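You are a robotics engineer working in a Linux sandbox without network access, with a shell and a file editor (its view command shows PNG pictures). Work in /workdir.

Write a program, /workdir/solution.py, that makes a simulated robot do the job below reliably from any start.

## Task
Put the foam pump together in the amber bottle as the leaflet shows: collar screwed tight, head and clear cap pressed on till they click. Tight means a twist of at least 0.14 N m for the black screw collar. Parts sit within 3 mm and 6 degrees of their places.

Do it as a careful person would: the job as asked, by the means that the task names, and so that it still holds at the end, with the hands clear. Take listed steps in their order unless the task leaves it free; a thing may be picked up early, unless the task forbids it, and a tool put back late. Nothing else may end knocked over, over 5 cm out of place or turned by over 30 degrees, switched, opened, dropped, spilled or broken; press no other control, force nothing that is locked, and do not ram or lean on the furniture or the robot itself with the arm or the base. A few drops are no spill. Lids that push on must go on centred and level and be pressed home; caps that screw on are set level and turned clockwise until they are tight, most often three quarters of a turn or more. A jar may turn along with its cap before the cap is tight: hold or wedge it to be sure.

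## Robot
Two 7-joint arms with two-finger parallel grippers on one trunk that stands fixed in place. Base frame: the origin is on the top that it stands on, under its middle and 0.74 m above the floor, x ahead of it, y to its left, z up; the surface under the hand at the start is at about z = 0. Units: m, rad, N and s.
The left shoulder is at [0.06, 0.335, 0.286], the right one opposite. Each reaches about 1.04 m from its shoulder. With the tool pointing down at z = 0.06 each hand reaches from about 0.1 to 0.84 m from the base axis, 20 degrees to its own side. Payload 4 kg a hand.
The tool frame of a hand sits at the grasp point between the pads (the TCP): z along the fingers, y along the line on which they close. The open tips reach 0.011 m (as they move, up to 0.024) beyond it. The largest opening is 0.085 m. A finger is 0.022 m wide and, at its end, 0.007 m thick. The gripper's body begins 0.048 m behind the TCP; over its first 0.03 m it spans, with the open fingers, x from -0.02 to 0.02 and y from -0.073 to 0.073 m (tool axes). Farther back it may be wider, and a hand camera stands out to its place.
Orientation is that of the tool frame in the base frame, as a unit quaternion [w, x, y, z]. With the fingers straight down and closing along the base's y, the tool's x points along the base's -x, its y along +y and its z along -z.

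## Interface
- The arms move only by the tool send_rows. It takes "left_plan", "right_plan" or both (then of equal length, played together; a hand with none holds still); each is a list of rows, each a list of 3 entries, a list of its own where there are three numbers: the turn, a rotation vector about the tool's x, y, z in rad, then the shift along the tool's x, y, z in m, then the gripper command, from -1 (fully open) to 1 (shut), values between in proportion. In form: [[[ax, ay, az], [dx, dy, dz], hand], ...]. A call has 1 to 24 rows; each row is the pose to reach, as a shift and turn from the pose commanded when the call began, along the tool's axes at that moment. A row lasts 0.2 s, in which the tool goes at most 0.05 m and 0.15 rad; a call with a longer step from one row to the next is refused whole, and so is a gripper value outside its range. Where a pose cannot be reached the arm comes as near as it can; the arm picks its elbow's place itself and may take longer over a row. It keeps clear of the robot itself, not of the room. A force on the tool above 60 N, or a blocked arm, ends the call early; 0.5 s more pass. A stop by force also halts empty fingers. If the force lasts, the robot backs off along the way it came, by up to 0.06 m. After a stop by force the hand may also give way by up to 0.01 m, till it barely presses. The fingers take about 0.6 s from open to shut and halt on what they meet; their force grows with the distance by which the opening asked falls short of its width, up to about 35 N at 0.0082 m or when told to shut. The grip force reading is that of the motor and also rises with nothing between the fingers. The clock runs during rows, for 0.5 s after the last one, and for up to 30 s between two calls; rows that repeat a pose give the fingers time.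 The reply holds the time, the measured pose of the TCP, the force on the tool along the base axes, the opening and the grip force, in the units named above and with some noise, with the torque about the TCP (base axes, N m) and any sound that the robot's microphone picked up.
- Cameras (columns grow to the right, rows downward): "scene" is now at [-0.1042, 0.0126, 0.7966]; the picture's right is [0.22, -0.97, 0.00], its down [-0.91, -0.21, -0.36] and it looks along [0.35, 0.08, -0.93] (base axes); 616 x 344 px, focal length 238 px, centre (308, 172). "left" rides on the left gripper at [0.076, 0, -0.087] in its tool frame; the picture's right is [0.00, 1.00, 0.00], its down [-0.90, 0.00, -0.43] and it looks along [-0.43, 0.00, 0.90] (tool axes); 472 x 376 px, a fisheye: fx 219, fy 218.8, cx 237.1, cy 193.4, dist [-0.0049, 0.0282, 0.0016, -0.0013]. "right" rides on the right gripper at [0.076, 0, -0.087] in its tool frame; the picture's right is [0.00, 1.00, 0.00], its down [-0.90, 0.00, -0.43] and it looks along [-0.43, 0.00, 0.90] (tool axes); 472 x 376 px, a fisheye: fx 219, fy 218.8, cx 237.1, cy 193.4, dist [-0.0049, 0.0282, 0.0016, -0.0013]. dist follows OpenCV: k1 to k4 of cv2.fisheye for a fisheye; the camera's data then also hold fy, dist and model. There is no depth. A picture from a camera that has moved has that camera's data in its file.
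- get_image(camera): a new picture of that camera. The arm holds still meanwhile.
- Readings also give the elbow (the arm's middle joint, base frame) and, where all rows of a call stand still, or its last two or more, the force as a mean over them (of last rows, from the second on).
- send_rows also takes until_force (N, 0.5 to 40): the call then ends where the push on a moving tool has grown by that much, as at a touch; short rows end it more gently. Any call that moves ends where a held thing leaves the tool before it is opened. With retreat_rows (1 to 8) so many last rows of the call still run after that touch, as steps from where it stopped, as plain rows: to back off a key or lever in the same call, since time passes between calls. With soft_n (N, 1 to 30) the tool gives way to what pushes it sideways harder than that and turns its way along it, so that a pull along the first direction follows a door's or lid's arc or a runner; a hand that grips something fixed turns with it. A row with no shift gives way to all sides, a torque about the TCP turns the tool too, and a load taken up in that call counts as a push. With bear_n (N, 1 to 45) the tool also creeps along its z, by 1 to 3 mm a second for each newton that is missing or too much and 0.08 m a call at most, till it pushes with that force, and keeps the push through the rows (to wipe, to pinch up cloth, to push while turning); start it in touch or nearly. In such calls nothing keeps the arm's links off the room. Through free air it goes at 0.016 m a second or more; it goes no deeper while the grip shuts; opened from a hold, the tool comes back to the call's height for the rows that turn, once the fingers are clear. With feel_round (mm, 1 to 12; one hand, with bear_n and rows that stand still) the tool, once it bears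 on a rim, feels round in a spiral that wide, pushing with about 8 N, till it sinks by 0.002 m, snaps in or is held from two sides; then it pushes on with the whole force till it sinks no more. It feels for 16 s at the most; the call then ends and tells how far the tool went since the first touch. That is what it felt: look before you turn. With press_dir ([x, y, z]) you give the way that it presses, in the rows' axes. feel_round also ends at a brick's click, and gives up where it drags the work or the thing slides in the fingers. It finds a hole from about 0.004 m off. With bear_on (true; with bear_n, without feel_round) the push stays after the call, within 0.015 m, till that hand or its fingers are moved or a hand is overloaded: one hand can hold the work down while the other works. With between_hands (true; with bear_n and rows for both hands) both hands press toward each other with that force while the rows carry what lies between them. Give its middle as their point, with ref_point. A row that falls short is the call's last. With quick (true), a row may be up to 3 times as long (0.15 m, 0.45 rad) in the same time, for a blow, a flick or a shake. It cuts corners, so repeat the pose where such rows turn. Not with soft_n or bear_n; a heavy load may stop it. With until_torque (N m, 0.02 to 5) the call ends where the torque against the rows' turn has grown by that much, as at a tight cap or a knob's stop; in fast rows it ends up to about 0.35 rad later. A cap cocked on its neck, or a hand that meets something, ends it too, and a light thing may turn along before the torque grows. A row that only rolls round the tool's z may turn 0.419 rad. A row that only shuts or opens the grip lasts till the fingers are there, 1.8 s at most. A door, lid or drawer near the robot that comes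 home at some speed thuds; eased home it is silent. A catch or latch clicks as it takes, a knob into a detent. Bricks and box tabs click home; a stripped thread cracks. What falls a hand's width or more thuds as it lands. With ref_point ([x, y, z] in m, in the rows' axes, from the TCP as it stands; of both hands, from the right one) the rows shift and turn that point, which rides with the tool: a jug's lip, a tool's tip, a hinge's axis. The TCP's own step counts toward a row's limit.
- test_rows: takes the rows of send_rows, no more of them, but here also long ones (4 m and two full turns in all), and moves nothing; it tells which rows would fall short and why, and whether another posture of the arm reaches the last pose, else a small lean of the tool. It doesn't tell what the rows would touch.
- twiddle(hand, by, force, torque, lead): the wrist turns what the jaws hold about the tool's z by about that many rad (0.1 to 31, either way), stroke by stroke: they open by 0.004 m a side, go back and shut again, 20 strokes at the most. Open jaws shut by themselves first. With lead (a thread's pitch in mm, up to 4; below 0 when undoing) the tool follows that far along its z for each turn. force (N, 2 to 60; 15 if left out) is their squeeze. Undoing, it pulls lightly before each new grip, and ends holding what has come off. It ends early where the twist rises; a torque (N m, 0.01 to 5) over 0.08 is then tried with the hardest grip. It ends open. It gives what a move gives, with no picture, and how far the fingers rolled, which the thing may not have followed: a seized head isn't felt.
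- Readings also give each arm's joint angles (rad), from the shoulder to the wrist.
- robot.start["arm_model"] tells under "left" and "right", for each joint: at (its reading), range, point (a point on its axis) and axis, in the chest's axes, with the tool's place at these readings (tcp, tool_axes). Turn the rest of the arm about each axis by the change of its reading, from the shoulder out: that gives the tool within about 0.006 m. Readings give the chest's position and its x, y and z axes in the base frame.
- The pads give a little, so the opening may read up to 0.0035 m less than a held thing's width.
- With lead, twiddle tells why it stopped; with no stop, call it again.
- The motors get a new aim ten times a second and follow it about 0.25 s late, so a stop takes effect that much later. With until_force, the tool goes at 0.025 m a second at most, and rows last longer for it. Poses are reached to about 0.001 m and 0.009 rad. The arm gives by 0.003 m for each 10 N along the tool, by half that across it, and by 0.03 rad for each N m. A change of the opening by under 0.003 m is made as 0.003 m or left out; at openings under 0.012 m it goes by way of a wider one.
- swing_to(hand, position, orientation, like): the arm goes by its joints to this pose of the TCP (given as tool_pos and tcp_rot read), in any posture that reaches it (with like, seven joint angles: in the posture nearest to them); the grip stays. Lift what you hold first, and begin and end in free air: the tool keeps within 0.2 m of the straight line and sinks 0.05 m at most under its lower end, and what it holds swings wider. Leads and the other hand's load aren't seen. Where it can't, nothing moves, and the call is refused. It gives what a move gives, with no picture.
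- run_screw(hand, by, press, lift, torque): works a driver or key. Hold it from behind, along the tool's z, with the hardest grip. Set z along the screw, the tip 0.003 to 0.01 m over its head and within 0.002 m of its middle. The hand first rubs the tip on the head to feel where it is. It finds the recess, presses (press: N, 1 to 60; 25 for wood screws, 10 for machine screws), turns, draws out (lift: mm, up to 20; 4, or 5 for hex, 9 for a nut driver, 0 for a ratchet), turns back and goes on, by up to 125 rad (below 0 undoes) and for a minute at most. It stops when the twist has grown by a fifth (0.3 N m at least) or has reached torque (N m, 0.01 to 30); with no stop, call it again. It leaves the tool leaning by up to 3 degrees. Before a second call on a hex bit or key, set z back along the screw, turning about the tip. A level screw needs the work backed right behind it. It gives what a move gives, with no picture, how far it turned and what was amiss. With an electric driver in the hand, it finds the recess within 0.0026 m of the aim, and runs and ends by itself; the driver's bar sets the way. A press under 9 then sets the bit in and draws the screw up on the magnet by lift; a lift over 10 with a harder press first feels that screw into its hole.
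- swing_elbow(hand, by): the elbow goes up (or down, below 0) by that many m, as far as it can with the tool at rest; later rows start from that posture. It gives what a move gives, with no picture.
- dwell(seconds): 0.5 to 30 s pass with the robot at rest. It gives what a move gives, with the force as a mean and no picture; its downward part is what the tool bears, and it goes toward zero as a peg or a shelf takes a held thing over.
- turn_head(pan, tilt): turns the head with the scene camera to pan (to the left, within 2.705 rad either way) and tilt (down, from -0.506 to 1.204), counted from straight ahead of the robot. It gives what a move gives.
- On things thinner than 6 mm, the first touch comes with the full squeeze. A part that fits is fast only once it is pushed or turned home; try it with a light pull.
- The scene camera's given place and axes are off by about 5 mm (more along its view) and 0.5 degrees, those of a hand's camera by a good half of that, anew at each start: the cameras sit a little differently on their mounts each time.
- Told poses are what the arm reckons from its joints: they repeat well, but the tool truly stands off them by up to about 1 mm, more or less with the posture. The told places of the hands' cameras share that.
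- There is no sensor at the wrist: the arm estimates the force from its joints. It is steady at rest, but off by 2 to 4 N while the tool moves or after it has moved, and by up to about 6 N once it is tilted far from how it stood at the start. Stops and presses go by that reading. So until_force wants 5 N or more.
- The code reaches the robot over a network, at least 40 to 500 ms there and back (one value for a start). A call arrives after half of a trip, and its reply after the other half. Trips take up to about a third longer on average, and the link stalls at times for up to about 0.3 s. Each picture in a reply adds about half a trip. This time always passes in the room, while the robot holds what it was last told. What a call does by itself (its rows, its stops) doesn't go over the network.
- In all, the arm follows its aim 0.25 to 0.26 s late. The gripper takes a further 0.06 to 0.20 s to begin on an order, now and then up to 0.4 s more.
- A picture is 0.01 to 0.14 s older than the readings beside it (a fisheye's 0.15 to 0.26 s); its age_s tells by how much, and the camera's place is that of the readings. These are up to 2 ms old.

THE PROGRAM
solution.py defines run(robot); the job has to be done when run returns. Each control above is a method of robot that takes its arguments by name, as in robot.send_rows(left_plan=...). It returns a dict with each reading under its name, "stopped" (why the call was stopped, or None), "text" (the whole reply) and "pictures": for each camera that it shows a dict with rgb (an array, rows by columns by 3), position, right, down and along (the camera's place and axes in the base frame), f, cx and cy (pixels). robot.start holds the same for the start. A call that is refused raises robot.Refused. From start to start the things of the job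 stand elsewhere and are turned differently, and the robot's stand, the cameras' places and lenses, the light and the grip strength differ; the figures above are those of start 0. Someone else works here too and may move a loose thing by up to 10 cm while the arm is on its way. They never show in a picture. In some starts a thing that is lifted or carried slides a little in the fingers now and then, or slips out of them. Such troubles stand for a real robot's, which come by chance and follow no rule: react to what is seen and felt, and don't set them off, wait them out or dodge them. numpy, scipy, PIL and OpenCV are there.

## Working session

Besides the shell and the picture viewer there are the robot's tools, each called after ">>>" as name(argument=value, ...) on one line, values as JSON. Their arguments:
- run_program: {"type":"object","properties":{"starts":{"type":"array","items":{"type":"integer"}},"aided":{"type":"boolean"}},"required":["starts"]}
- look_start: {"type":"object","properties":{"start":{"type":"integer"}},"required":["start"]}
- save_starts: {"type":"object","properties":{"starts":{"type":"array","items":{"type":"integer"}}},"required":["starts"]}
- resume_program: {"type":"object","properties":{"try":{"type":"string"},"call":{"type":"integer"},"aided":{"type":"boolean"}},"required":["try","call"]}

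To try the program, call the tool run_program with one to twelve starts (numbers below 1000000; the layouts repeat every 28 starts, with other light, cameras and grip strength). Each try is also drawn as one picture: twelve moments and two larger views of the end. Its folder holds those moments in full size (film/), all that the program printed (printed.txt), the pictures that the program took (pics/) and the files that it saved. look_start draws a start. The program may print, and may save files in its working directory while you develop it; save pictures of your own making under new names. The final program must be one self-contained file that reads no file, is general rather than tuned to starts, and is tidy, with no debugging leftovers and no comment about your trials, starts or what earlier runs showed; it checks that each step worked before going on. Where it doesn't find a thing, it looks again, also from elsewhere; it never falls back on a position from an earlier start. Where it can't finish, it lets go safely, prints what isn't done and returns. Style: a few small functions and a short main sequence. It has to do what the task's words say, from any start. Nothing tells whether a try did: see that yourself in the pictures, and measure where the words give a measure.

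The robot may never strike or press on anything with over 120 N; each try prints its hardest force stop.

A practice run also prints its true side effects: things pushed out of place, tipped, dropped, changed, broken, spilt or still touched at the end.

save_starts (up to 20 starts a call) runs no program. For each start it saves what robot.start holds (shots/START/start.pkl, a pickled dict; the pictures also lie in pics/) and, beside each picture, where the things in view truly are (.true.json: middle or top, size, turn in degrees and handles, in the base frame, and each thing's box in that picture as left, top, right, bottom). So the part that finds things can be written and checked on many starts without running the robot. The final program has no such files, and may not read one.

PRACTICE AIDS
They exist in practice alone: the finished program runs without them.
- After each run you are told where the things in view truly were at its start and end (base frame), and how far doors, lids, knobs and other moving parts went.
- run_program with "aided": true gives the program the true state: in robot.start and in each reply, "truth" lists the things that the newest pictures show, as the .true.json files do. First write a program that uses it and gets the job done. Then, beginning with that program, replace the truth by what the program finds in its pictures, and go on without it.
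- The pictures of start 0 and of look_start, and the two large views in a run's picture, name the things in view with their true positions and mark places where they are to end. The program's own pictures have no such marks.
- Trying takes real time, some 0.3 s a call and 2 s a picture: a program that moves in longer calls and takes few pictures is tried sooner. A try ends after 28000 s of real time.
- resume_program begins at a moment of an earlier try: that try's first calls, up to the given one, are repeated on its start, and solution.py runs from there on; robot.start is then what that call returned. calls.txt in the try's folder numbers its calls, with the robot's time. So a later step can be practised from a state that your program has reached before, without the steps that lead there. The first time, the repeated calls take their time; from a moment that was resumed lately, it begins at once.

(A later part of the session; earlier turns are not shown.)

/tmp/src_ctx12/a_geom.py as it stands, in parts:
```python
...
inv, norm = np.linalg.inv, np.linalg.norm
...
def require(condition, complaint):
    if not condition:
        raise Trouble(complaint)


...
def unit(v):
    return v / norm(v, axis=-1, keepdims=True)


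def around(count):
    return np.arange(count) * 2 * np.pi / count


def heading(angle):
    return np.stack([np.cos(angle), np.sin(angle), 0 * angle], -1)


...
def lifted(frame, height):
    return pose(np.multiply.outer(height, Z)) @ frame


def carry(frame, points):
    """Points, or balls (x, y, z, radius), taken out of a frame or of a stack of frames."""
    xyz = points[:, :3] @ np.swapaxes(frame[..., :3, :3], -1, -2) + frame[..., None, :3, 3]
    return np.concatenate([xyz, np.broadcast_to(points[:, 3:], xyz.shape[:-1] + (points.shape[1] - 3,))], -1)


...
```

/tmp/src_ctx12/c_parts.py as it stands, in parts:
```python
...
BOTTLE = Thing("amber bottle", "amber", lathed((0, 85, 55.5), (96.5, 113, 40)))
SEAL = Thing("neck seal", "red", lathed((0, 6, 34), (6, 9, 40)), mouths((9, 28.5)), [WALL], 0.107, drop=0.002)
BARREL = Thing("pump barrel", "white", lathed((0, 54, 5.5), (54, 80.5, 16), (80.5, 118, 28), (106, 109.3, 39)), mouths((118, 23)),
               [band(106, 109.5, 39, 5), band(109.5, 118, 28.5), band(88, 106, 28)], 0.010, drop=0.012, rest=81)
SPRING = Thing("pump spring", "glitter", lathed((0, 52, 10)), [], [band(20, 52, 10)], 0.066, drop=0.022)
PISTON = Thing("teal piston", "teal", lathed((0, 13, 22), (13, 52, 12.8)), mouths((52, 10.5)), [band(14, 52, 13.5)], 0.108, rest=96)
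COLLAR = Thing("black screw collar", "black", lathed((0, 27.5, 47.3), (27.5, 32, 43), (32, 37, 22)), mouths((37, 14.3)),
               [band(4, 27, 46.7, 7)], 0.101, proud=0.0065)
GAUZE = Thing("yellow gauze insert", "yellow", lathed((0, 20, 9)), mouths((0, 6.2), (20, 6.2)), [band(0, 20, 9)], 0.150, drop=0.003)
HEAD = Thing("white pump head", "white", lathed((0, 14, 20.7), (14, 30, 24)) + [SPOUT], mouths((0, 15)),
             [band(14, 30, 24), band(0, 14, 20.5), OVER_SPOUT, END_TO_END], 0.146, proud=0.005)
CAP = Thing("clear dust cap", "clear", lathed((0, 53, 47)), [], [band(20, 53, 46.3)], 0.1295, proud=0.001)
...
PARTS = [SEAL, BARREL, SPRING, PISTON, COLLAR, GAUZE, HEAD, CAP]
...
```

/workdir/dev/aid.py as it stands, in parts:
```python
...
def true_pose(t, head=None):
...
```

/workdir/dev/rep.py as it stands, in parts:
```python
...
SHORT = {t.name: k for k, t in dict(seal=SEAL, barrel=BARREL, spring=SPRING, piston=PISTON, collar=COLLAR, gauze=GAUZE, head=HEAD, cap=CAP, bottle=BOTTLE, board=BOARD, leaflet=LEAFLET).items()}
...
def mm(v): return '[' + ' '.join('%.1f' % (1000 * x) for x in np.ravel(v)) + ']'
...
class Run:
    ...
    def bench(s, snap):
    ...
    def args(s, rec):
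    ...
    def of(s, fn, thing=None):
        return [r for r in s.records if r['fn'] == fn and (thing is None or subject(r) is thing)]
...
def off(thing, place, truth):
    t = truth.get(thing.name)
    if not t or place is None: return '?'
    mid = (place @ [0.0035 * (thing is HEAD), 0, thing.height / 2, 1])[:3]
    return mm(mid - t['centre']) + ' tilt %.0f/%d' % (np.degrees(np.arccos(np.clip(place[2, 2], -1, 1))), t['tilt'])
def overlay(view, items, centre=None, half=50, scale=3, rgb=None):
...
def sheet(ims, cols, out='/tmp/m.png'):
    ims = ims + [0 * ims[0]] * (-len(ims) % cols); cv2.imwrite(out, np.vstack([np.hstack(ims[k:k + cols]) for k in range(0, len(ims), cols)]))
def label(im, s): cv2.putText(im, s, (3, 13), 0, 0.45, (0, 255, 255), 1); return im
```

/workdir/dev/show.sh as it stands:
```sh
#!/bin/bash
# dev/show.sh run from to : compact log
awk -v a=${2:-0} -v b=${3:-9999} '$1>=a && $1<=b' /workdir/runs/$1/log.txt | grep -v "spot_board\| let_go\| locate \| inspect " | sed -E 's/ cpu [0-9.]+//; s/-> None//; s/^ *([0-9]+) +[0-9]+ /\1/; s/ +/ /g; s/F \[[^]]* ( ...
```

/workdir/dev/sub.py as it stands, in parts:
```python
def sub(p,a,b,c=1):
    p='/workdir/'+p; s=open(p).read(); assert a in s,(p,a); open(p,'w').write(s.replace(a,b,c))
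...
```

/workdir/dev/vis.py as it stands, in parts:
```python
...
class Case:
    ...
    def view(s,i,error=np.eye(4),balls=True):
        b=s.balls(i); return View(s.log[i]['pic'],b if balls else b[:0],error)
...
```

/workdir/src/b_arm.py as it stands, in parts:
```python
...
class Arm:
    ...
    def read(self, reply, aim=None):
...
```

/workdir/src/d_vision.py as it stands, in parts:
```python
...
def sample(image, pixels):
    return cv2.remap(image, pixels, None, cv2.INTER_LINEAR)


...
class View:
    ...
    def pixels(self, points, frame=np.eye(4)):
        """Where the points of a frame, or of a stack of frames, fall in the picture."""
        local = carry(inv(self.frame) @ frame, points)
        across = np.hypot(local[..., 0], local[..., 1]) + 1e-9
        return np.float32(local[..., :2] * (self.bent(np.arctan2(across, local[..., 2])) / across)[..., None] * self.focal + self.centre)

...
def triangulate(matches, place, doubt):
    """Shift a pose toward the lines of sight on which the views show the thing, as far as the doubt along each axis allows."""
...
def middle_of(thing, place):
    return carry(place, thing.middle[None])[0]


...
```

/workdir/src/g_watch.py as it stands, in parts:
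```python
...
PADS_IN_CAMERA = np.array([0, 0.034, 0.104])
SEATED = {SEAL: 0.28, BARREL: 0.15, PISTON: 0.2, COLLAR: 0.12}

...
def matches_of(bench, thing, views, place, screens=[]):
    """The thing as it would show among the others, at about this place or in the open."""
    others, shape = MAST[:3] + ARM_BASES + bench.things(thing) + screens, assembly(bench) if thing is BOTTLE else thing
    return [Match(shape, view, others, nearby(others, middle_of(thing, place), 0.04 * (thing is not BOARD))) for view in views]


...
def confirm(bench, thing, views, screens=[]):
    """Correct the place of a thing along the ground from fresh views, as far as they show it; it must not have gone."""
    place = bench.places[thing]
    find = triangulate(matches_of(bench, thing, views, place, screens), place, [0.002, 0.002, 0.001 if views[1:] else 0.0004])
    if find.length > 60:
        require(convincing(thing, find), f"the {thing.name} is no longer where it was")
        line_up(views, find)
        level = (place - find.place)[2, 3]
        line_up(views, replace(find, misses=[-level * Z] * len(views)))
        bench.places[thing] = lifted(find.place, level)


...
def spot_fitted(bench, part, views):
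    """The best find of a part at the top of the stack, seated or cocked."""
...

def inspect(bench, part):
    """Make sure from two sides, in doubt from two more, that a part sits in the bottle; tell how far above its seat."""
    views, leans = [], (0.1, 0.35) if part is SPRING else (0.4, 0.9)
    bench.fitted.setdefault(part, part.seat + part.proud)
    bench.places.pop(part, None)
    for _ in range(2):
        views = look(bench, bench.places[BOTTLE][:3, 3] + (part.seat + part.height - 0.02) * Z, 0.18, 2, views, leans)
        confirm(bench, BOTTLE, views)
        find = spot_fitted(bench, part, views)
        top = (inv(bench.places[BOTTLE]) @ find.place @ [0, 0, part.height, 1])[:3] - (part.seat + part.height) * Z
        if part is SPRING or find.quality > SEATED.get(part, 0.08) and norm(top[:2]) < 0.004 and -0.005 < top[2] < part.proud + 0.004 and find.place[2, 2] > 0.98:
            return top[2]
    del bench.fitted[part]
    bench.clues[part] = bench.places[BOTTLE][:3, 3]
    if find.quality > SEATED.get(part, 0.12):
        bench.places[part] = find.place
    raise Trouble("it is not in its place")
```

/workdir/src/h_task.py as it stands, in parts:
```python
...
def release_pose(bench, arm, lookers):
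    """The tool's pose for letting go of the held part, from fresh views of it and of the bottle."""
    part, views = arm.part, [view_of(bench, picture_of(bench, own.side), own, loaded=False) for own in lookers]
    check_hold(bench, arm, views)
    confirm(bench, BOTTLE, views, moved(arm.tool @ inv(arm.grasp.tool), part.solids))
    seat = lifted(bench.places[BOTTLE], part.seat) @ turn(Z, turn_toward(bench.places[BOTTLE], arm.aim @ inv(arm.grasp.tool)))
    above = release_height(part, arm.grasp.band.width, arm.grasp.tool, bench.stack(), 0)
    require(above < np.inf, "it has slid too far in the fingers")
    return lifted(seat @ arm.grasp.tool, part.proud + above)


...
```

View /tmp/m.png

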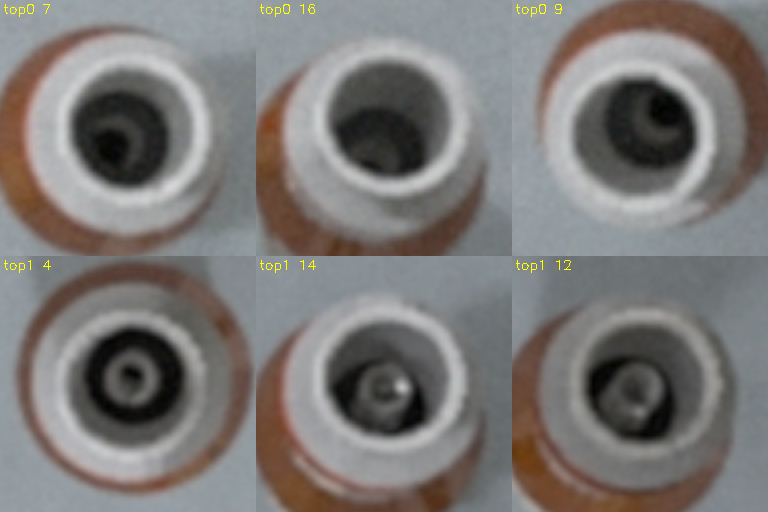

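```bash
cd /workdir; for p in seal barrel spring piston collar gauze head cap; do echo -n "$p: "; grep -h "confirm $p" runs/05[1-9]*/log.txt runs/06*/log.txt | sed -E 's/.*(q[0-9.]+\/[0-9]+) \[([-0-9.]+) ([-0-9.]+).*/\1(\2,\3)/' | tr '\n' ' '; echo; done; cat > /tmp/t33.py <<'EOF'
exec(open('/workdir/dev/rep.py').read())
ims = []
for name in sys.argv[1:]:
    r = Run(name)
    for rec in r.of('confirm', SPRING):
        b, th, views = r.args(rec)[:3]; T = true_pose(rec['truth'][SPRING.name]); confirm(b, th, views[:1]); v = r.args(rec)[2][0]
        ims.append(label(overlay(v, [(SPRING, b.places[SPRING])], middle_of(SPRING, T), 40, 3), name[-5:] + off(SPRING, b.places[SPRING], rec['truth'])))
        g = v.glitter; ims.append(overlay(v, [(SPRING, T)], middle_of(SPRING, T), 40, 3, rgb=np.uint8(np.dstack([g] * 3) * 255)))
sheet(ims, 4)
EOF
python3 /tmp/t33.py 061_start29 059_start29 059_start28 059_start34
```

```text
seal: q0.54/303(1.2,-0.1) q0.52/184(0.7,-0.8) q0.52/304(-1.4,-0.6) q0.53/286(-0.9,-2.4) q0.57/313(-1.1,0.9) q0.57/300(-0.2,-0.6) q0.51/181(1.5,-0.3) q0.54/305(0.4,-0.4) q0.53/287(-0.6,-0.4) 
barrel: q0.39/487(-0.3,-0.6) q0.40/645(1.7,0.7) q0.27/263(274.2,-73.4) q0.34/473(-0.0,-0.4) q0.36/511(-1.4,-0.0) q0.38/510(0.0,-0.2) q0.37/626(0.8,1.4) q0.53/537(0.6,-0.5) q0.36/508(0.4,-1.1) 
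spring: q0.34/74(0.1,1.7) q0.35/74(-0.6,-0.3) q0.22/83(1.3,0.3) q0.19/69(6.3,0.9) q0.37/84(-1.0,1.0) q0.29/112(0.0,-0.6) q0.21/80(4.8,1.3) q0.22/66(5.9,-2.5) q0.26/98(0.1,-1.0) 
piston: q0.43/241(-1.0,-0.8) q0.47/232(0.8,-1.3) q0.46/265(-1.2,1.0) q0.41/273(-0.3,0.0) q0.39/232(0.7,0.2) q0.41/221(-2.3,0.1) q0.41/256(0.4,-0.5) 
collar: q0.34/686(0.8,0.9) q0.33/682(-0.1,-0.1) q0.33/713(0.3,0.4) q0.32/682(-0.7,0.1) q0.25/667(0.2,2.7) q0.32/673(0.2,-1.4) 
gauze: q0.29/76(-0.4,-0.3) q0.28/75(-0.0,-0.1) q0.17/71(-0.5,1.2) q0.24/72(0.6,-0.3) q0.24/71(-0.4,1.2) q0.18/70(-0.5,1.2) 
head: q0.30/293(4.3,0.5) q0.29/333(0.5,0.7) q0.29/334(0.1,0.1) q0.26/243(-0.8,-0.6) q0.21/345(2.9,0.5) q0.25/236(-0.4,-0.1) q0.35/247(-0.9,-1.2) q0.35/246(-1.3,-0.6) q0.45/241(-1.4,-0.1) q0.46/241(-1.8,-0.1) q0.20/318(1.0,-0.6) q0.30/318(1.1,1.1) q0.43/256(-0.1,-0.1) q0.35/201(-0.0,1.2) q0.24/196(-0.2,1.1) q0.27/294(-0.7,0.7) 
cap: q0.49/235(-1.3,0.4) q0.38/240(1.6,0.3)  454  1287   confirm cap -> RAISED q-0.08/276 [-212.9 358.9 -280.5] tilt 0/67 cpu 0.1 q0.47/225(-1.1,0.4) q0.47/223(-1.0,-0.5) 
```

View /tmp/m.png

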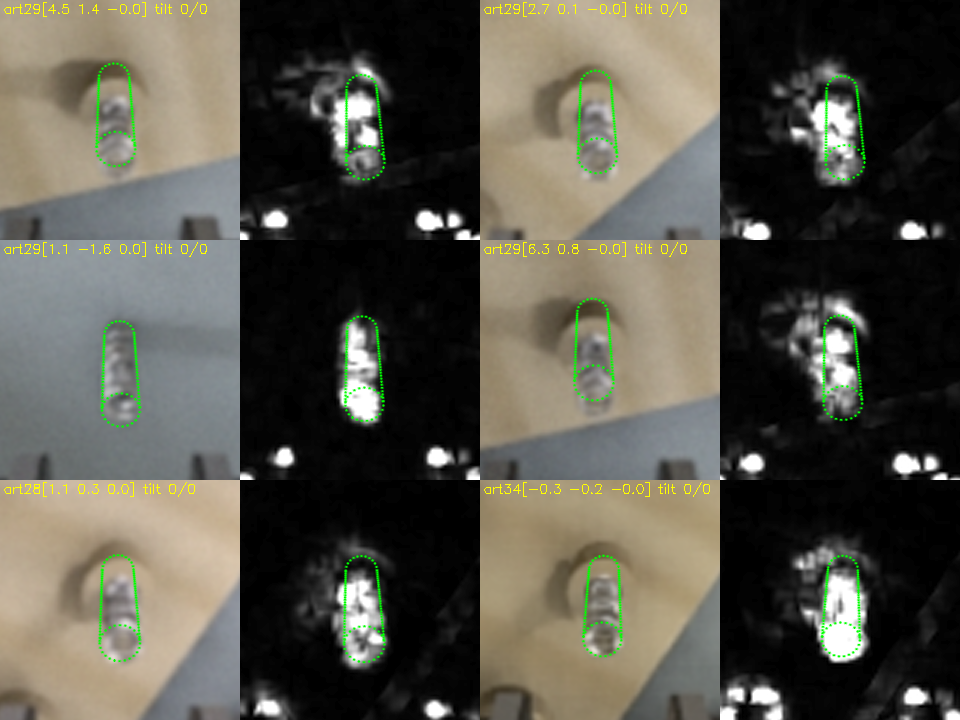

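```bash
cd /workdir; cat > /tmp/t34.py <<'EOF'
exec(open('/workdir/dev/rep.py').read())
def br(b, view, radius, height):
    ring = b.places[BOTTLE][:3, 3] + radius * heading(around(24)) + height * Z
    return sample(view.hues, view.pixels(ring)[None])[0, :, 2]
def show(tag, b, views):
    c = b.places[BOTTLE][:3, 3] + 0.12 * Z
    print(tag, ' | '.join('%2.0f: %.2f %.2f rim %.2f' % (np.degrees(np.arccos(unit(v.eye - c)[2])), br(b, v, .0035, .118).mean() - br(b, v, .013, .128).mean(), np.mean([br(b, v, r, .118).mean() for r in (.001, .003, .004)]), br(b, v, .013, .128).mean()) for v in views))
r = Run('061_start29')
for fn in ('top0', 'top1'): show(fn, *r.args(r.of(fn)[0]))
for name in ('061_start29', '059_start28', '059_start29', '059_start30', '059_start34'):
    r = Run(name); b, th, views = r.args(r.of('spot_fitted', SPRING)[0]); show(name, b, views)
EOF
python3 /tmp/t34.py
```

```text
top0  7: -1.73 -1.41 rim 0.24 | 16: -1.69 -1.47 rim 0.22 |  9: -1.68 -1.35 rim 0.22
top1  4: -0.86 -0.92 rim 0.09 | 14: -0.79 -0.63 rim 0.29 | 12: -0.63 -0.77 rim -0.02
061_start29 11: -0.69 -0.68 rim 0.24 | 19: -0.89 -0.72 rim 0.25
059_start28  7: -0.81 -0.65 rim 0.35 | 18: -0.88 -0.60 rim 0.33
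059_start29 11: -0.59 -0.67 rim 0.11 | 22: -0.74 -0.57 rim 0.20
059_start30 20: -0.78 -0.67 rim 0.27 | 10: -0.87 -0.81 rim 0.21
059_start34 12: -0.82 -0.70 rim 0.29 |  9: -0.61 -0.56 rim 0.31
```

```bash
cd /workdir; cat > /tmp/e5.py <<'EOF'
exec(open('/workdir/dev/sub.py').read())
sub('src/g_watch.py', '''def inspect(''', '''def spring_shows(bench, views):
    """Whether the spring's end is seen from above in the barrel, whose empty bore is far darker than its rim."""
    def brightness(view, radius, height):
        ring = carry(bench.places[BOTTLE], radius * heading(around(24)) + height * Z)
        return sample(view.hues, view.pixels(ring)[None])[..., 2].mean()
    return np.mean([brightness(view, 0.0035, 0.118) - brightness(view, 0.013, 0.128) for view in views]) > -1.25


def inspect(''')
sub('src/g_watch.py', '''        if part is SPRING or find.quality > SEATED.get(part, 0.08) and norm(top[:2]) < 0.004 and -0.005 < top[2] < part.proud + 0.004 and find.place[2, 2] > 0.98:
            return top[2]
''', '''        there = find.quality > SEATED[part]
        sits = norm(top[:2]) < 0.004 and -0.005 < top[2] < part.proud + 0.004 and find.place[2, 2] > 0.98
        if spring_shows(bench, views) if part is SPRING else there and sits:
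            return top[2]
''')
sub('src/g_watch.py', '''    if find.quality > SEATED.get(part, 0.12):
''', '''    if there:
''')
sub('src/g_watch.py', '(0.1, 0.35) if part is SPRING', '(0.05, 0.25) if part is SPRING')
sub('src/g_watch.py', 'SEATED = {SEAL: 0.28, BARREL: 0.15, PISTON: 0.2, COLLAR: 0.12}', 'SEATED = {SEAL: 0.28, BARREL: 0.15, SPRING: 0.3, PISTON: 0.2, COLLAR: 0.12, GAUZE: 0.12, HEAD: 0.15, CAP: 0.12}')
sub('src/g_watch.py', '''    place = bench.places[thing]
    find = triangulate(matches_of(bench, thing, views, place, screens), place, [0.002, 0.002, 0.001 if views[1:] else 0.0004])
''', '''    place, doubt = bench.places[thing], 0.0004 if thing is SPRING else 0.002      # the spring's outline is too vague to go by
    find = triangulate(matches_of(bench, thing, views, place, screens), place, [doubt, doubt, 0.001 if views[1:] else 0.0004])
''')
sub('src/h_task.py', '''    require(above < np.inf, "it has slid too far in the fingers")
    return lifted(seat @ arm.grasp.tool, part.proud + above)''', '''    return lifted(seat @ arm.grasp.tool, part.proud + min(above, part.drop))''')
EOF
python3 /tmp/e5.py; cat > /tmp/t35.py <<'EOF'
exec(open('/workdir/dev/rep.py').read())
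for name in sys.argv[1:]:
    r = Run(name); s = name[-2:]
    for prev, part in zip(PARTS, PARTS[1:]):
        for rec in r.of('spot_fitted', prev)[-1:]:
            b, th, views = r.args(rec); b.fitted[part] = part.seat + part.proud
            f = spot_fitted(b, part, views); top = (inv(b.places[BOTTLE]) @ f.place @ [0, 0, part.height, 1])[:3] - (part.seat + part.height) * Z
            s += ' %s %.2f/%d %s' % (SHORT[part.name], f.quality, f.length, mm(top))
    print(s)
EOF
python3 /tmp/t35.py 059_start29 059_start34 059_start28 059_start30
```

```text
29 barrel 0.19/470 [-0.3 -1.8 -7.3] spring 0.11/85 [8.9 -7.2 10.6] piston 0.07/574 [10.8 7.2 12.0] collar 0.10/989 [0.5 -0.1 -9.6] gauze 0.08/139 [-0.6 -0.2 -10.4] head -0.08/459 [1.3 2.1 4.2] cap 0.01/612 [-10.9 -2.3 -6.7]
34 barrel 0.17/443 [2.1 -0.5 -9.0] spring 0.14/75 [9.5 -5.8 8.3] piston 0.11/542 [-8.2 -5.9 8.4] collar 0.02/665 [-1.5 -0.7 -13.1] gauze -0.01/40 [-1.7 -2.6 -13.6] head -0.02/434 [-3.3 -13.5 -2.8] cap 0.02/612 [-5.4 -3.0 -1.2]
28 barrel 0.16/544 [-1.0 -1.3 -8.8] spring 0.12/91 [12.8 -0.6 10.0] piston 0.19/585 [-1.3 -7.3 6.5] collar 0.10/929 [-0.7 -0.3 -7.9] gauze 0.00/152 [-1.9 -0.1 -10.8] head -0.04/469 [7.0 -5.8 -5.1]
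30 barrel 0.11/607 [-0.0 -0.2 -4.5] spring 0.16/109 [9.8 -8.2 21.6] piston 0.09/565 [-8.4 6.3 8.0] collar 0.05/878 [-1.2 0.0 -12.7] gauze 0.08/62 [-1.3 2.2 -12.4] head 0.01/661 [-21.0 29.0 46.5]
```

>>> run_program(starts=[28,30,31,32,33,35,36,37], aided=true)

```text
start 28: the program ran to its end; ended at 1544 s after 466 calls; force stops 0; side effects: none; picture: runs/062_start28/film.png
truly, at the start (base frame, m): amber bottle middle [0.168, 0.183, 0.057], turned -71.0 degrees; neck seal middle [0.112, 0.015, 0.026], turned -90.0 degrees; pump barrel middle [0.208, -0.236, 0.016], turned -108.0 degrees; pump spring middle [0.112, -0.055, 0.035], turned -90.0 degrees; teal piston middle [0.208, 0.049, 0.035], turned 17.0 degrees; yellow gauze insert middle [0.112, -0.125, 0.031], turned -90.0 degrees; black screw collar middle [0.192, -0.055, 0.028], turned -90.0 degrees; white pump head middle [0.114, -0.261, 0.015], turned -71.0 degrees; clear dust cap middle [0.192, -0.125, 0.036], turned -90.0 degrees; leaflet middle [0.405, 0.17, 0.133], turned -99.0 degrees
truly, at the end (base frame, m): amber bottle middle [0.168, 0.183, 0.057], turned -73.0 degrees; teal piston middle [0.168, 0.183, 0.134], turned 77.0 degrees; black screw collar middle [0.168, 0.183, 0.119], turned -158.0 degrees; white pump head middle [0.467, -0.349, 0.012], turned -119.0 degrees; clear dust cap middle [0.192, -0.125, 0.036], turned -90.0 degrees; pump drying board middle [0.152, -0.09, 0.047], turned -90.0 degrees
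white pump head: it slipped out of the fingers
white pump head: the fingers did not get hold of it
white pump head: neither hand can get at it
white pump head: the white pump head is no longer where it was
white pump head: the white pump head is no longer where it was
white pump head: neither hand can get at it
white pump head: the white pump head is no longer where it was
white pump head: neither hand can get at it
gave up on the white pump head
Not done: white pump head, clear dust cap
calls 466 t 1544.2 cpu 329

start 30: the program ran to its end; ended at 1438 s after 471 calls; force stops 0; side effects: none; picture: runs/062_start30/film.png
truly, at the start (base frame, m): amber bottle middle [0.141, 0.162, 0.057], turned -89.0 degrees; neck seal middle [0.111, 0.019, 0.026], turned -91.0 degrees; pump barrel middle [0.216, -0.225, 0.017], turned -55.0 degrees; pump spring middle [0.109, -0.051, 0.035], turned -91.0 degrees; teal piston middle [0.1, -0.085, 0.035], turned 138.0 degrees; yellow gauze insert middle [0.108, -0.121, 0.031], turned -91.0 degrees; black screw collar middle [0.215, 0.054, 0.024], turned 57.0 degrees; white pump head middle [0.099, -0.246, 0.011], turned -85.0 degrees; clear dust cap middle [0.239, -0.132, 0.032], turned 93.0 degrees; leaflet middle [0.423, 0.276, 0.133], turned -82.0 degrees
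truly, at the end (base frame, m): amber bottle middle [0.142, 0.164, 0.057], turned -92.0 degrees; black screw collar middle [0.142, 0.164, 0.119], turned 16.0 degrees; white pump head middle [0.14, 0.166, 0.161], turned -127.0 degrees; clear dust cap middle [0.142, 0.164, 0.156], turned 137.0 degrees
clear dust cap: the amber bottle is no longer where it was
clear dust cap: the amber bottle is nowhere to be seen
The pump is put together.
calls 471 t 1437.3 cpu 205

start 31: the program ran to its end; ended at 1110 s after 390 calls; force stops 0; side effects: none; picture: runs/062_start31/film.png
truly, at the start (base frame, m): amber bottle middle [0.179, 0.137, 0.057], turned -74.0 degrees; neck seal middle [0.102, 0.019, 0.026], turned -90.0 degrees; pump barrel middle [0.204, -0.224, 0.017], turned 84.0 degrees; pump spring middle [0.101, -0.051, 0.035], turned -90.0 degrees; teal piston middle [0.175, 0.049, 0.035], turned -122.0 degrees; yellow gauze insert middle [0.101, -0.121, 0.031], turned -90.0 degrees; black screw collar middle [0.181, -0.051, 0.028], turned -90.0 degrees; white pump head middle [0.098, -0.249, 0.015], turned -86.0 degrees; clear dust cap middle [0.181, -0.121, 0.036], turned -90.0 degrees; leaflet middle [0.417, 0.212, 0.133], turned -71.0 degrees; pump drying board middle [0.141, -0.086, 0.047], turned -90.0 degrees
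truly, at the end (base frame, m): amber bottle middle [0.179, 0.14, 0.057], turned -74.0 degrees; black screw collar middle [0.179, 0.14, 0.119], turned 152.0 degrees; white pump head middle [0.182, 0.138, 0.161], turned 61.0 degrees; clear dust cap middle [0.179, 0.14, 0.156], turned -87.0 degrees
The pump is put together.
calls 390 t 1110.0 cpu 176

start 32: the program ran to its end; ended at 1826 s after 555 calls; force stops 0; side effects: none; picture: runs/062_start32/film.png
truly, at the start (base frame, m): amber bottle middle [0.176, -0.236, 0.057], turned -37.0 degrees; neck seal middle [0.196, -0.348, 0.026], turned -44.0 degrees; pump barrel middle [0.472, -0.42, 0.012], turned -11.0 degrees; pump spring middle [0.247, -0.396, 0.035], turned -44.0 degrees; teal piston middle [0.342, -0.469, 0.035], turned -26.0 degrees; yellow gauze insert middle [0.297, -0.444, 0.031], turned -44.0 degrees; black screw collar middle [0.302, -0.338, 0.028], turned -44.0 degrees; white pump head middle [0.385, -0.558, 0.015], turned -38.0 degrees; clear dust cap middle [0.353, -0.386, 0.036], turned -44.0 degrees; leaflet middle [0.205, 0.073, 0.133], turned -40.0 degrees; pump drying board middle [0.3, -0.391, 0.047], turned -44.0 degrees
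truly, at the end (base frame, m): amber bottle middle [0.178, -0.234, 0.057], turned -37.0 degrees; black screw collar middle [0.178, -0.234, 0.119], turned 144.0 degrees; white pump head middle [0.176, -0.236, 0.161], turned -44.0 degrees; clear dust cap middle [0.178, -0.234, 0.156], turned -30.0 degrees; leaflet middle [0.205, 0.073, 0.133], turned -40.0 degrees
black screw collar: it does not get tight
black screw collar: the amber bottle is no longer where it was
black screw collar: the amber bottle is no longer where it was
black screw collar: the amber bottle is no longer where it was
black screw collar: the amber bottle is no longer where it was
The pump is put together.
calls 555 t 1826.2 cpu 548

start 33: the program ran to its end; ended at 709 s after 184 calls; force stops 0; side effects: none; picture: runs/062_start33/film.png
truly, at the start (base frame, m): amber bottle middle [0.166, -0.217, 0.057], turned -41.0 degrees; neck seal middle [0.193, -0.337, 0.026], turned -49.0 degrees; pump barrel middle [0.391, -0.444, 0.072], turned -49.0 degrees; pump spring middle [0.239, -0.39, 0.035], turned -49.0 degrees; teal piston middle [0.211, -0.232, 0.009], turned 21.0 degrees; yellow gauze insert middle [0.284, -0.443, 0.031], turned -49.0 degrees; black screw collar middle [0.329, -0.306, 0.025], turned 82.0 degrees; white pump head middle [0.258, -0.421, 0.02], turned -122.0 degrees; clear dust cap middle [0.345, -0.391, 0.036], turned -49.0 degrees; leaflet middle [0.299, 0.044, 0.133], turned -49.0 degrees; pump drying board middle [0.292, -0.391, 0.047], turned -49.0 degrees
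truly, at the end (base frame, m): amber bottle middle [0.166, -0.217, 0.057], turned -41.0 degrees; neck seal middle [0.166, -0.218, 0.112], turned -97.0 degrees; pump barrel middle [0.166, -0.218, 0.069], turned 53.0 degrees; pump spring middle [0.165, -0.217, 0.092], turned -7.0 degrees; teal piston middle [0.211, -0.232, 0.009], turned 21.0 degrees; yellow gauze insert middle [0.284, -0.443, 0.031], turned -49.0 degrees; black screw collar middle [0.329, -0.306, 0.025], turned 82.0 degrees; white pump head middle [0.257, -0.421, 0.02], turned -122.0 degrees; clear dust cap middle [0.345, -0.391, 0.036], turned -49.0 degrees; leaflet middle [0.299, 0.044, 0.133], turned -49.0 degrees
teal piston: neither hand can get at it
teal piston: neither hand can get at it
teal piston: neither hand can get at it
teal piston: neither hand can get at it
teal piston: neither hand can get at it
teal piston: neither hand can get at it
teal piston: neither hand can get at it
teal piston: neither hand can get at it
gave up on the teal piston
Not done: teal piston, black screw collar, yellow gauze insert, white pump head, clear dust cap
calls 184 t 709.3 cpu 290

start 35: the program ran to its end; ended at 1051 s after 367 calls; force stops 0; side effects: none; picture: runs/062_start35/film.png
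truly, at the start (base frame, m): amber bottle middle [0.193, 0.109, 0.057], turned -86.0 degrees; neck seal middle [0.112, 0.015, 0.026], turned -90.0 degrees; pump barrel middle [0.158, -0.206, 0.018], turned 166.0 degrees; pump spring middle [0.112, -0.055, 0.035], turned -90.0 degrees; teal piston middle [0.192, 0.015, 0.035], turned -90.0 degrees; yellow gauze insert middle [0.112, -0.125, 0.031], turned -90.0 degrees; black screw collar middle [0.192, -0.055, 0.028], turned -90.0 degrees; white pump head middle [0.029, -0.194, 0.011], turned 61.0 degrees; clear dust cap middle [0.242, -0.17, 0.032], turned 26.0 degrees; leaflet middle [0.405, 0.285, 0.133], turned -97.0 degrees
truly, at the end (base frame, m): amber bottle middle [0.193, 0.112, 0.057], turned -86.0 degrees; black screw collar middle [0.193, 0.112, 0.119], turned -142.0 degrees; white pump head middle [0.195, 0.11, 0.161], turned 55.0 degrees; clear dust cap middle [0.193, 0.112, 0.156], turned 127.0 degrees
The pump is put together.
calls 367 t 1051.2 cpu 170

start 36: the program ran to its end; ended at 1275 s after 413 calls; force stops 0; side effects: none; picture: runs/062_start36/film.png
truly, at the start (base frame, m): amber bottle middle [0.158, 0.183, 0.057], turned -85.0 degrees; neck seal middle [0.098, 0.008, 0.026], turned -89.0 degrees; pump barrel middle [0.227, -0.263, 0.012], turned -61.0 degrees; pump spring middle [0.099, -0.062, 0.035], turned -89.0 degrees; teal piston middle [0.195, 0.099, 0.009], turned 27.0 degrees; yellow gauze insert middle [0.1, -0.132, 0.031], turned -89.0 degrees; black screw collar middle [0.101, -0.206, 0.028], turned -119.0 degrees; white pump head middle [0.064, -0.138, 0.02], turned 105.0 degrees; clear dust cap middle [0.18, -0.131,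 0.036], turned -89.0 degrees; leaflet middle [0.388, 0.314, 0.133], turned -108.0 degrees
truly, at the end (base frame, m): amber bottle middle [0.157, 0.182, 0.057], turned -87.0 degrees; black screw collar middle [0.157, 0.182, 0.119], turned 137.0 degrees; white pump head middle [0.158, 0.185, 0.161], turned 167.0 degrees; clear dust cap middle [0.157, 0.182, 0.156], turned 25.0 degrees; leaflet middle [0.388, 0.314, 0.133], turned -108.0 degrees
white pump head: the fingers did not get hold of it
The pump is put together.
calls 413 t 1275.2 cpu 204

start 37: the program ran to its end; ended at 2643 s after 528 calls; force stops 0; side effects: none; picture: runs/062_start37/film.png
truly, at the start (base frame, m): amber bottle middle [0.159, -0.229, 0.057], turned -50.0 degrees; neck seal middle [0.205, -0.357, 0.026], turned -39.0 degrees; pump barrel middle [0.489, -0.403, 0.012], turned -145.0 degrees; pump spring middle [0.259, -0.401, 0.035], turned -39.0 degrees; teal piston middle [0.245, -0.309, 0.035], turned -60.0 degrees; black screw collar middle [0.31, -0.339, 0.028], turned -39.0 degrees; white pump head middle [0.359, -0.511, 0.02], turned 125.0 degrees; clear dust cap middle [0.364, -0.383, 0.036], turned -39.0 degrees; leaflet middle [0.319, -0.018, 0.133], turned -43.0 degrees; pump drying board middle [0.312, -0.392, 0.047], turned -39.0 degrees
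truly, at the end (base frame, m): amber bottle middle [0.16, -0.228, 0.057], turned -50.0 degrees; black screw collar middle [0.16, -0.228, 0.119], turned -90.0 degrees; white pump head middle [0.158, -0.23, 0.161], turned -39.0 degrees; clear dust cap middle [0.16, -0.228, 0.156], turned -161.0 degrees; leaflet middle [0.291, 0.06, 0.133], turned -43.0 degrees
neck seal: no hand can get a sight of the place
black screw collar: it does not get tight
black screw collar: no free way for the left arm
black screw collar: neither hand can hold the bottle
The pump is put together.
calls 528 t 2643.0 cpu 1305
```

```bash
cd /workdir; awk 'NR%8==1' /tmp/mon.txt | tr '\n' ';'; echo; grep -h straighten runs/062*/log.txt | cut -c12-140; dev/show.sh 062_start28 285 480 130
```

```text
22:54:47 320 1 0.25;23:02:48 1292 17 2.80;23:10:49 1366 17 2.33;23:18:49 1245 15 1.52;23:26:50 1043 11 1.21;23:34:50 596 5 0.27;23:42:50 458 4 0.06;23:50:51 411 3 0.41;23:58:51 419 3 0.00;00:06:51 450 3 0.19;
 straighten  ->   [-1.0 0.4] left 4 [ 0.48 -0.07 -0.07] right 4 [-0.1   0.5  -0.27] cpu 1.9
 straighten  ->   [-1.1 -0.0] left 4 [ 0.08  0.16 -0.23] right 4 [ 0.77 -0.14  0.1 ] cpu 2.2
 straighten  ->   [0.5 0.3] left 4 [0.17 0.37 0.04] right 4 [ 0.6  -0.01 -0.08] cpu 2.1
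 straighten  ->   [-0.4 -0.2] left 4 [-0.05 -0.08 -0.22] right 4 [ 0.08 -0.08 -0.09] cpu 2.4
 straighten  ->   [-0.3 -0.3] left 4 [0.06 0.21 0.  ] right 4 [ 0.22 -0.13 -0.1 ] cpu 2.2
 straighten  ->   [-0.4 0.6] left 4 [-0.    0.11 -0.17] right 4 [-0.16 -0.21 -0.16] cpu 2.3
 straighten  ->   [0.5 0.6] left 4 [ 0.3  -0.2  -0.02] right 4 [-0.01  0.17  0.19] cpu 2.4
 straighten  ->   [0.2 1.0] left 4 [ 0.19 -0.09 -0.24] right 4 [-0.31  0.22 -0.13] cpu 2.4
285 set_down left 
287 STOP swing_to stopped (left hand): the held thing left the tool; the commanded pose is now the measured one
287 SLID head [-1.1 186.2 185.3] up in tool [ 0. 0.428 -0.904] tilt 63 w 0.0164 in swing_to
287 STOPPED swing left [ 1.267 0.785 -0.763 1.878 -1.655 -0.855 -1.796] [ 0.892 0.733 -0.611 2.05 -1.083 -1.027 -0.145] [[ 0.06 -0
287 TROUBLE it slipped out of the fingers
287 recover head 
288 TRUTH moved head [0.459, -0.34, 0.015] -> [0.467, -0.349, 0.012] tilt 68
292 spot bottle -> True q0.20/1882 [0.6 -0.8 -0.5] tilt 0/0
297 spot head -> True q0.15/229 [-255.2 207.7 3.9] tilt 90/68
297 pick head left w20.5 g1.7 tilt-105 vert 15 h -4 op 9
298 grip left [38.5] -> [38.4] gf 0.0 Fz -0.5
300 confirm head -> [-255.2 207.7 3.9] tilt 90/68
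302 move left touch 6.0 True at [234.3 -141.0 35.2] short [-0.2 0.1 0.1] Fz 0.1 w [38.4]
303 grip left [17.5] -> [17.2] gf 0.1 Fz 0.2
304 grip left [38.5] -> [38.4] gf 0.0 Fz 0.2
305 TROUBLE the fingers did not get hold of it
305 recover head 
311 spot bottle -> True q0.17/1887 [-1.1 -1.8 -0.5] tilt 0/0
316 spot head -> False q0.05/376 [-254.7 207.8 3.9] tilt 90/68
320 spot head -> True q0.18/220 [-149.7 334.2 3.3] tilt 85/68
325 spot head -> True q0.17/217 [-171.5 338.9 -1.4] tilt 90/68
325 recover head 
329 spot bottle -> True q0.22/1892 [0.1 -1.0 -0.5] tilt 0/0
333 spot head -> False q0.05/408 [-171.5 338.9 -1.4] tilt 90/68
337 spot head -> False q0.00/0 [-171.5 338.9 -1.4] tilt 90/68
341 spot head -> True q0.17/213 [-173.2 338.0 1.3] tilt 84/68
345 spot head -> True q0.15/232 [-168.9 334.3 -1.4] tilt 90/68
345 pick head left w30.0 g1.8 tilt-147 vert 39 h 15 op 9
346 grip left [48.0] -> [48.3] gf 0.0 Fz 0.5
349 TROUBLE the white pump head is no longer where it was
349 confirm head -> q0.04/87 [-168.9 334.3 -1.4] tilt 90/68
349 recover head 
354 spot bottle -> True q0.23/1827 [0.6 -1.1 -0.5] tilt 0/0
362 spot head -> True q0.07/407 [-251.9 390.7 4.2] tilt 87/68
362 pick head right w24.0 g1.5 tilt -90 vert 3 h 18 op 9
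363 grip right [42.0] -> [42.0] gf 0.1 Fz 2.
365 TROUBLE the white pump head is no longer where it was
365 confirm head -> q-0.04/235 [-251.9 390.7 4.2] tilt 87/68
365 recover head 
373 spot bottle -> True q0.27/1823 [-0.5 -1.1 -0.5] tilt 0/0
377 spot head -> False q-0.03/306 [-251.6 390.6 4.2] tilt 87/68
381 spot head -> False q0.00/0 [-251.6 390.6 4.2] tilt 87/68
388 spot head -> True q0.07/168 [-402.9 244.3 7.6] tilt 90/68
394 spot head -> False q-0.02/433 [-402.9 244.3 7.6] tilt 90/68
398 spot head -> True q0.11/74 [-438.0 316.6 5.6] tilt 41/68
402 spot head -> False q0.05/289 [-438.0 316.6 5.6] tilt 41/68
406 spot head -> False q0.06/274 [-438.0 316.6 5.6] tilt 41/68
413 spot head -> True q0.19/197 [-114.7 720.3 -1.4] tilt 90/68
423 spot head -> True q0.15/252 [-113.8 724.5 -1.4] tilt 90/68
423 recover head 
430 spot bottle -> True q0.22/1884 [0.4 -1.7 -0.5] tilt 0/0
439 spot head -> True q0.15/285 [-113.2 721.8 1.7] tilt 88/68
439 pick head left w30.0 g1.5 tilt 18 vert 63 h 15 op 9
440 grip left [48.0] -> [48.3] gf 0.1 Fz 0.2
449 TROUBLE the white pump head is no longer where it was
449 confirm head -> q0.03/133 [-113.2 721.8 1.7] tilt 88/68
449 recover head 
456 spot bottle -> True q0.16/1579 [0.2 -0.7 -0.5] tilt 0/0
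463 spot head -> True q0.07/239 [-131.8 590.8 -1.4] tilt 90/68
463 TROUBLE gave up on the white pump head
463withdraw 
466END
```

```bash
cd /workdir; grep -h "TRUTH moved leaflet" -B4 -A2 runs/062_start37/log.txt | cut -c1-170; echo; dev/show.sh 062_start37 0 50 150 | grep -v "spot "; echo ...; grep -n "screw_tight" runs/062_start37/log.txt | head -1; awk '/screw_tight/{p=1} /add gauze/{p=0} p' runs/062_start37/log.txt | grep -v "spot_board\| locate " | sed -E 's/ +/ /g' | cut -c1-210
```

```text
 288  1798    TROUBLE it does not get tight
 289  1799     grip right [85.0] -> [85.3] gf 0.1 F [-2.3  0.8  2.1]
 290  1802  recover collar 
 290  1802   locate bottle 
 291  1805      TRUTH moved leaflet [0.319, -0.018, 0.133] -> [0.352, 0.003, 0.133] tilt 0
 297  1819    spot_board  ->  q0.33/1761 [0.2 0.9] yaw -38.7 cpu 0.3
 297  1819    spot bottle -> True q0.18/1636 [0.8 0.3 -0.5] tilt 0/0 cpu 1.1
--
 401  2237   confirm bottle ->  q0.24/1632 [-0.2 2.3 -0.5] tilt 0/0 cpu 0.2
 401  2237   spot_fitted gauze ->   q0.35/149 [-0.3 1.4 0.2] tilt 2/0 true [0.161, -0.227, 0.16] cpu 0.1
 401  2237 add head 
 401  2237  locate head 
 403  2246     TRUTH moved leaflet [0.352, 0.003, 0.133] -> [0.297, 0.129, 0.133] tilt 0
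 407  2261   spot_board  ->  q0.42/2141 [-0.1 0.9] yaw -39.1 cpu 0.3
 407  2261   spot head -> True q0.28/420 [0.6 0.8 -0.4] tilt 90/90 cpu 6.9
--
 410  2275   confirm head ->  q0.26/217 [0.9 1.2 -0.4] tilt 90/90 cpu 0.0
 412  2280     move right touch 6.0 True at [349.4 -520.5 37.2] short [0.0 0.5 -0.1] F [ 2.6 -0.4  0.3] w [38.8]
 413  2281     grip right [17.5] -> [20.1] gf 20.8 F [ 2.5 -0.3  0.3]
 414  2283  put right 
 418  2296      TRUTH moved leaflet [0.297, 0.129, 0.133] -> [0.303, 0.083, 0.133] tilt 0
 420  2301   watchers right ->    cpu 0.7
 422  2301   check_hold right ->  q0.27/441 [-1.7 0.8 -0.9] tilt 0/1 cpu 0.4
--
 456  2416   confirm bottle ->  q0.23/875 [0.4 2.6 -0.5] tilt 0/0 cpu 0.1
 456  2416   spot_fitted head ->   q0.43/223 [-0.5 1.3 -2.0] tilt 2/0 true [0.158, -0.23, 0.161] cpu 0.2
 456  2416 add cap 
 456  2416  locate cap 
 461  2449     TRUTH moved leaflet [0.303, 0.083, 0.133] -> [0.295, 0.076, 0.133] tilt 0
 465  2459   spot_board  ->  q0.32/2999 [-1.7 -0.2] yaw -39.0 cpu 0.3
 465  2459   spot cap -> True q0.18/564 [1.1 0.1 -0.5] tilt 0/0 cpu 1.6
 465  2459  pick cap left w46.3 g0.2 tilt -15 vert 15 h 28 op 9
 466  2464     grip left [64.3] -> [64.9] gf 0.2 F [-0.8  0.7 -0.3]
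 469  2476     TRUTH moved leaflet [0.294, 0.075, 0.133] -> [0.291, 0.06, 0.133] tilt 0
 472  2483   confirm cap ->  q0.46/232 [-0.3 0.5 -0.5] tilt 0/0 cpu 0.1
 474  2488     move left touch 6.0 True at [363.9 -379.4 48.3] short [0.6 0.1 0.2] F [0.2 0.5 1.1] w [64.9]

6scan_room -> q0.94/1454 q0.97/2313 q0.36/1442 q0.32/421 [-5.4 0.1 -0.5] tilt 0/0 [-4.6 1.3]
6survey 
10 swing astray left [-1.676 -0.808 -1.93 1.778 -0.4 0.339 -1.778] [-1.806 -0.549 -2.422 1.288 -1.02 0.021 -0.558] got [-1.794 -0.553 -2.405 1.285 -0.
11 swing astray left [-1.794 -0.553 -2.405 1.285 -0.808 0.028 -0.778] [-1.941 -0.809 -2.567 1.324 -0.327 0.037 -0.589] got [-1.941 -0.81 -2.564 1.328 
31 straighten -> [0.2 1.0] left 4 [ 0.19 -0.09 -0.24] right 4 [-0.31 0.22 -0.13]
31add seal 
36 pick seal left w10.0 g4.5 tilt -0 vert 0 h 17 op 5
37 grip left [20.0] -> [20.4] gf 0.2 Fz -0.2
45 confirm seal -> q0.56/284 [-1.2 -0.3 -0.5] tilt 0/0
47 move left touch 6.0 False at [218.1 -359.0 49.8] short [-0.2 0.6 7.1] Fz 0.7 w [20.4]
49 grip left [8.3] -> [9.9] gf 23.3 Fz -0.7
50 put left 
...
124: 267  1690  screw_tight  
 267 1690 screw_tight 
 268 1692 grip right [85.0] -> [84.7] gf 0.1 F [ 1.7 -0.4 0.5]
 271 1698 confirm bottle -> q0.20/1415 [-0.4 -0.1 -0.5] tilt 0/0 cpu 0.1
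 273 1703 move right touch 6.0 True at [164.9 -229.0 37.5] short [-0.4 -0.2 -0.4] F [-2.4 1.1 2.5] w [84.7]
 274 1705 grip right [47.0] -> [54.4] gf 43.2 F [-2.4 1.2 2.3]
 274 1705 twist_collar 
 275 1706 grip left [70.0] -> [70.4] gf 0.0 F [-2.4 0.6 -1. ]
 282 1721 confirm bottle -> q0.25/967 [-1.4 1.2 -0.5] tilt 0/0 cpu 0.1
 284 1725 move left touch 6.0 True at [158.3 -227.7 137.8] short [-0.3 0.1 -0.1] F [-1.1 0.1 -0.6] w [70.4]
 285 1792 TRUTH moved collar [0.16, -0.229, 0.126] -> [0.16, -0.229, 0.122] tilt 0
 285 1792 twiddle {'stopped': None, 't': 1792.1, 'fingers rolled': 7.505, 'strokes': 7} [0.1602, -0.2287, 0.1333] | ['fingers rolled: 7.505', 'strokes: 7']
 286 1795 STOP twiddle the wrist has no room to roll
 286 1795 twiddle {'stopped': 'the wrist has no room to roll', 't': 1794.6, 'fingers rolled': 0.0, 'strokes': 0} [0.1601, -0.2286, 0.1335] | ['fingers rolled: 0.0', 'strokes: 0', 'stopped: the wrist has no room
 287 1796 grip left [70.0] -> [70.0] gf 0.0 F [-0.4 0.9 -0.1]
 288 1798 TROUBLE it does not get tight
 289 1799 grip right [85.0] -> [85.3] gf 0.1 F [-2.3 0.8 2.1]
 290 1802 recover collar 
 291 1805 TRUTH moved leaflet [0.319, -0.018, 0.133] -> [0.352, 0.003, 0.133] tilt 0
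 297 1819 spot bottle -> True q0.18/1636 [0.8 0.3 -0.5] tilt 0/0 cpu 1.1
 297 1819 inspect collar 
 302 1832 confirm bottle -> q0.23/1843 [0.4 0.1 -0.5] tilt 0/0 cpu 0.2
 302 1832 spot_fitted collar -> q0.25/1215 [0.3 0.2 3.1] tilt 1/0 true [0.16, -0.228, 0.122] cpu 0.2
 302 1832 screw_tight 
 303 1834 grip right [85.0] -> [85.3] gf 0.1 F [1.8 0.6 0.5]
 306 1845 confirm bottle -> q0.17/1403 [-1.1 0.9 -0.5] tilt 0/0 cpu 0.2
 308 1850 move right touch 6.0 True at [154.1 -224.5 38.0] short [0.2 -0.1 0.1] F [ 3.9 -1.7 -2.1] w [85.3]
 309 1852 grip right [47.0] -> [55.1] gf 42.8 F [ 4.7 -2. -2.1]
 309 1852 twist_collar 
 310 1853 grip left [70.0] -> [70.0] gf 0.1 F [-1. 0.8 -0.9]
 313 1909 TROUBLE no free way for the left arm
 314 1926 grip right [85.0] -> [85.3] gf 0.1 F [ 4. -1.7 -2. ]
 315 1929 recover collar 
 326 1967 spot bottle -> True q0.18/1614 [0.3 -0.1 -0.5] tilt 0/0 cpu 1.0
 326 1967 inspect collar 
 334 1996 confirm bottle -> q0.24/1797 [1.8 0.3 -0.5] tilt 0/0 cpu 0.2
 334 1996 spot_fitted collar -> q0.25/1199 [1.5 0.6 2.2] tilt 0/0 true [0.16, -0.228, 0.122] cpu 0.1
 334 1996 screw_tight 
 334 1996 TROUBLE neither hand can hold the bottle
 334 1996 recover collar 
 339 2007 spot bottle -> True q0.15/1756 [1.0 0.9 -0.5] tilt 0/0 cpu 1.2
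 339 2007 inspect collar 
 343 2018 confirm bottle -> q0.19/1843 [1.4 0.6 -0.5] tilt 0/0 cpu 0.2
 343 2018 spot_fitted collar -> q0.23/1191 [1.3 0.7 2.7] tilt 1/0 true [0.16, -0.228, 0.122] cpu 0.1
 343 2018 screw_tight 
 344 2020 grip right [85.0] -> [85.3] gf 0.1 F [ 1.1 -0.7 -0.1]
 347 2032 confirm bottle -> q0.14/1377 [2.3 0.4 -0.5] tilt 0/0 cpu 0.1
 349 2037 move right touch 6.0 True at [167.6 -228.8 38.0] short [-0.3 -0.6 0.1] F [-2.2 1.5 3. ] w [85.3]
 350 2040 grip right [47.0] -> [54.4] gf 43.3 F [-2.5 2.2 2.4]
 350 2040 twist_collar 
 351 2041 grip left [70.0] -> [70.0] gf 0.2 F [-1.7 0. -0.5]
 357 2055 confirm bottle -> q0.26/942 [0.2 1.5 -0.5] tilt 0/0 cpu 0.1
 359 2060 move left touch 6.0 True at [160.1 -226.4 138.0] short [-0.1 0.1 0.1] F [-0.9 0.8 -0.3] w [70.0]
 360 2124 TRUTH moved collar [0.16, -0.228, 0.122] -> [0.16, -0.228, 0.119] tilt 0
 360 2124 STOP twiddle the twist at the wrist rose to the torque asked for
 360 2124 twiddle {'stopped': 'the twist at the wrist rose to the torque asked for', 't': 2124.1, 'fingers rolled': 5.376, 'strokes': 7} [0.1603, -0.2273, 0.1355] | ['fingers rolled: 5.376', 'strokes: 7', 'stop
 361 2125 grip left [70.0] -> [70.0] gf 0.0 F [-0.7 1.3 -0.2]
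 363 2129 grip right [85.0] -> [85.3] gf 0.0 F [-2.8 1.3 1.9]
 364 2131 inspect collar 
 372 2154 confirm bottle -> q0.25/1794 [0.3 1.2 -0.5] tilt 0/0 cpu 0.2
 372 2154 spot_fitted collar -> q0.28/1138 [0.2 1.3 0.5] tilt 1/0 true [0.16, -0.228, 0.119] cpu 0.1
```

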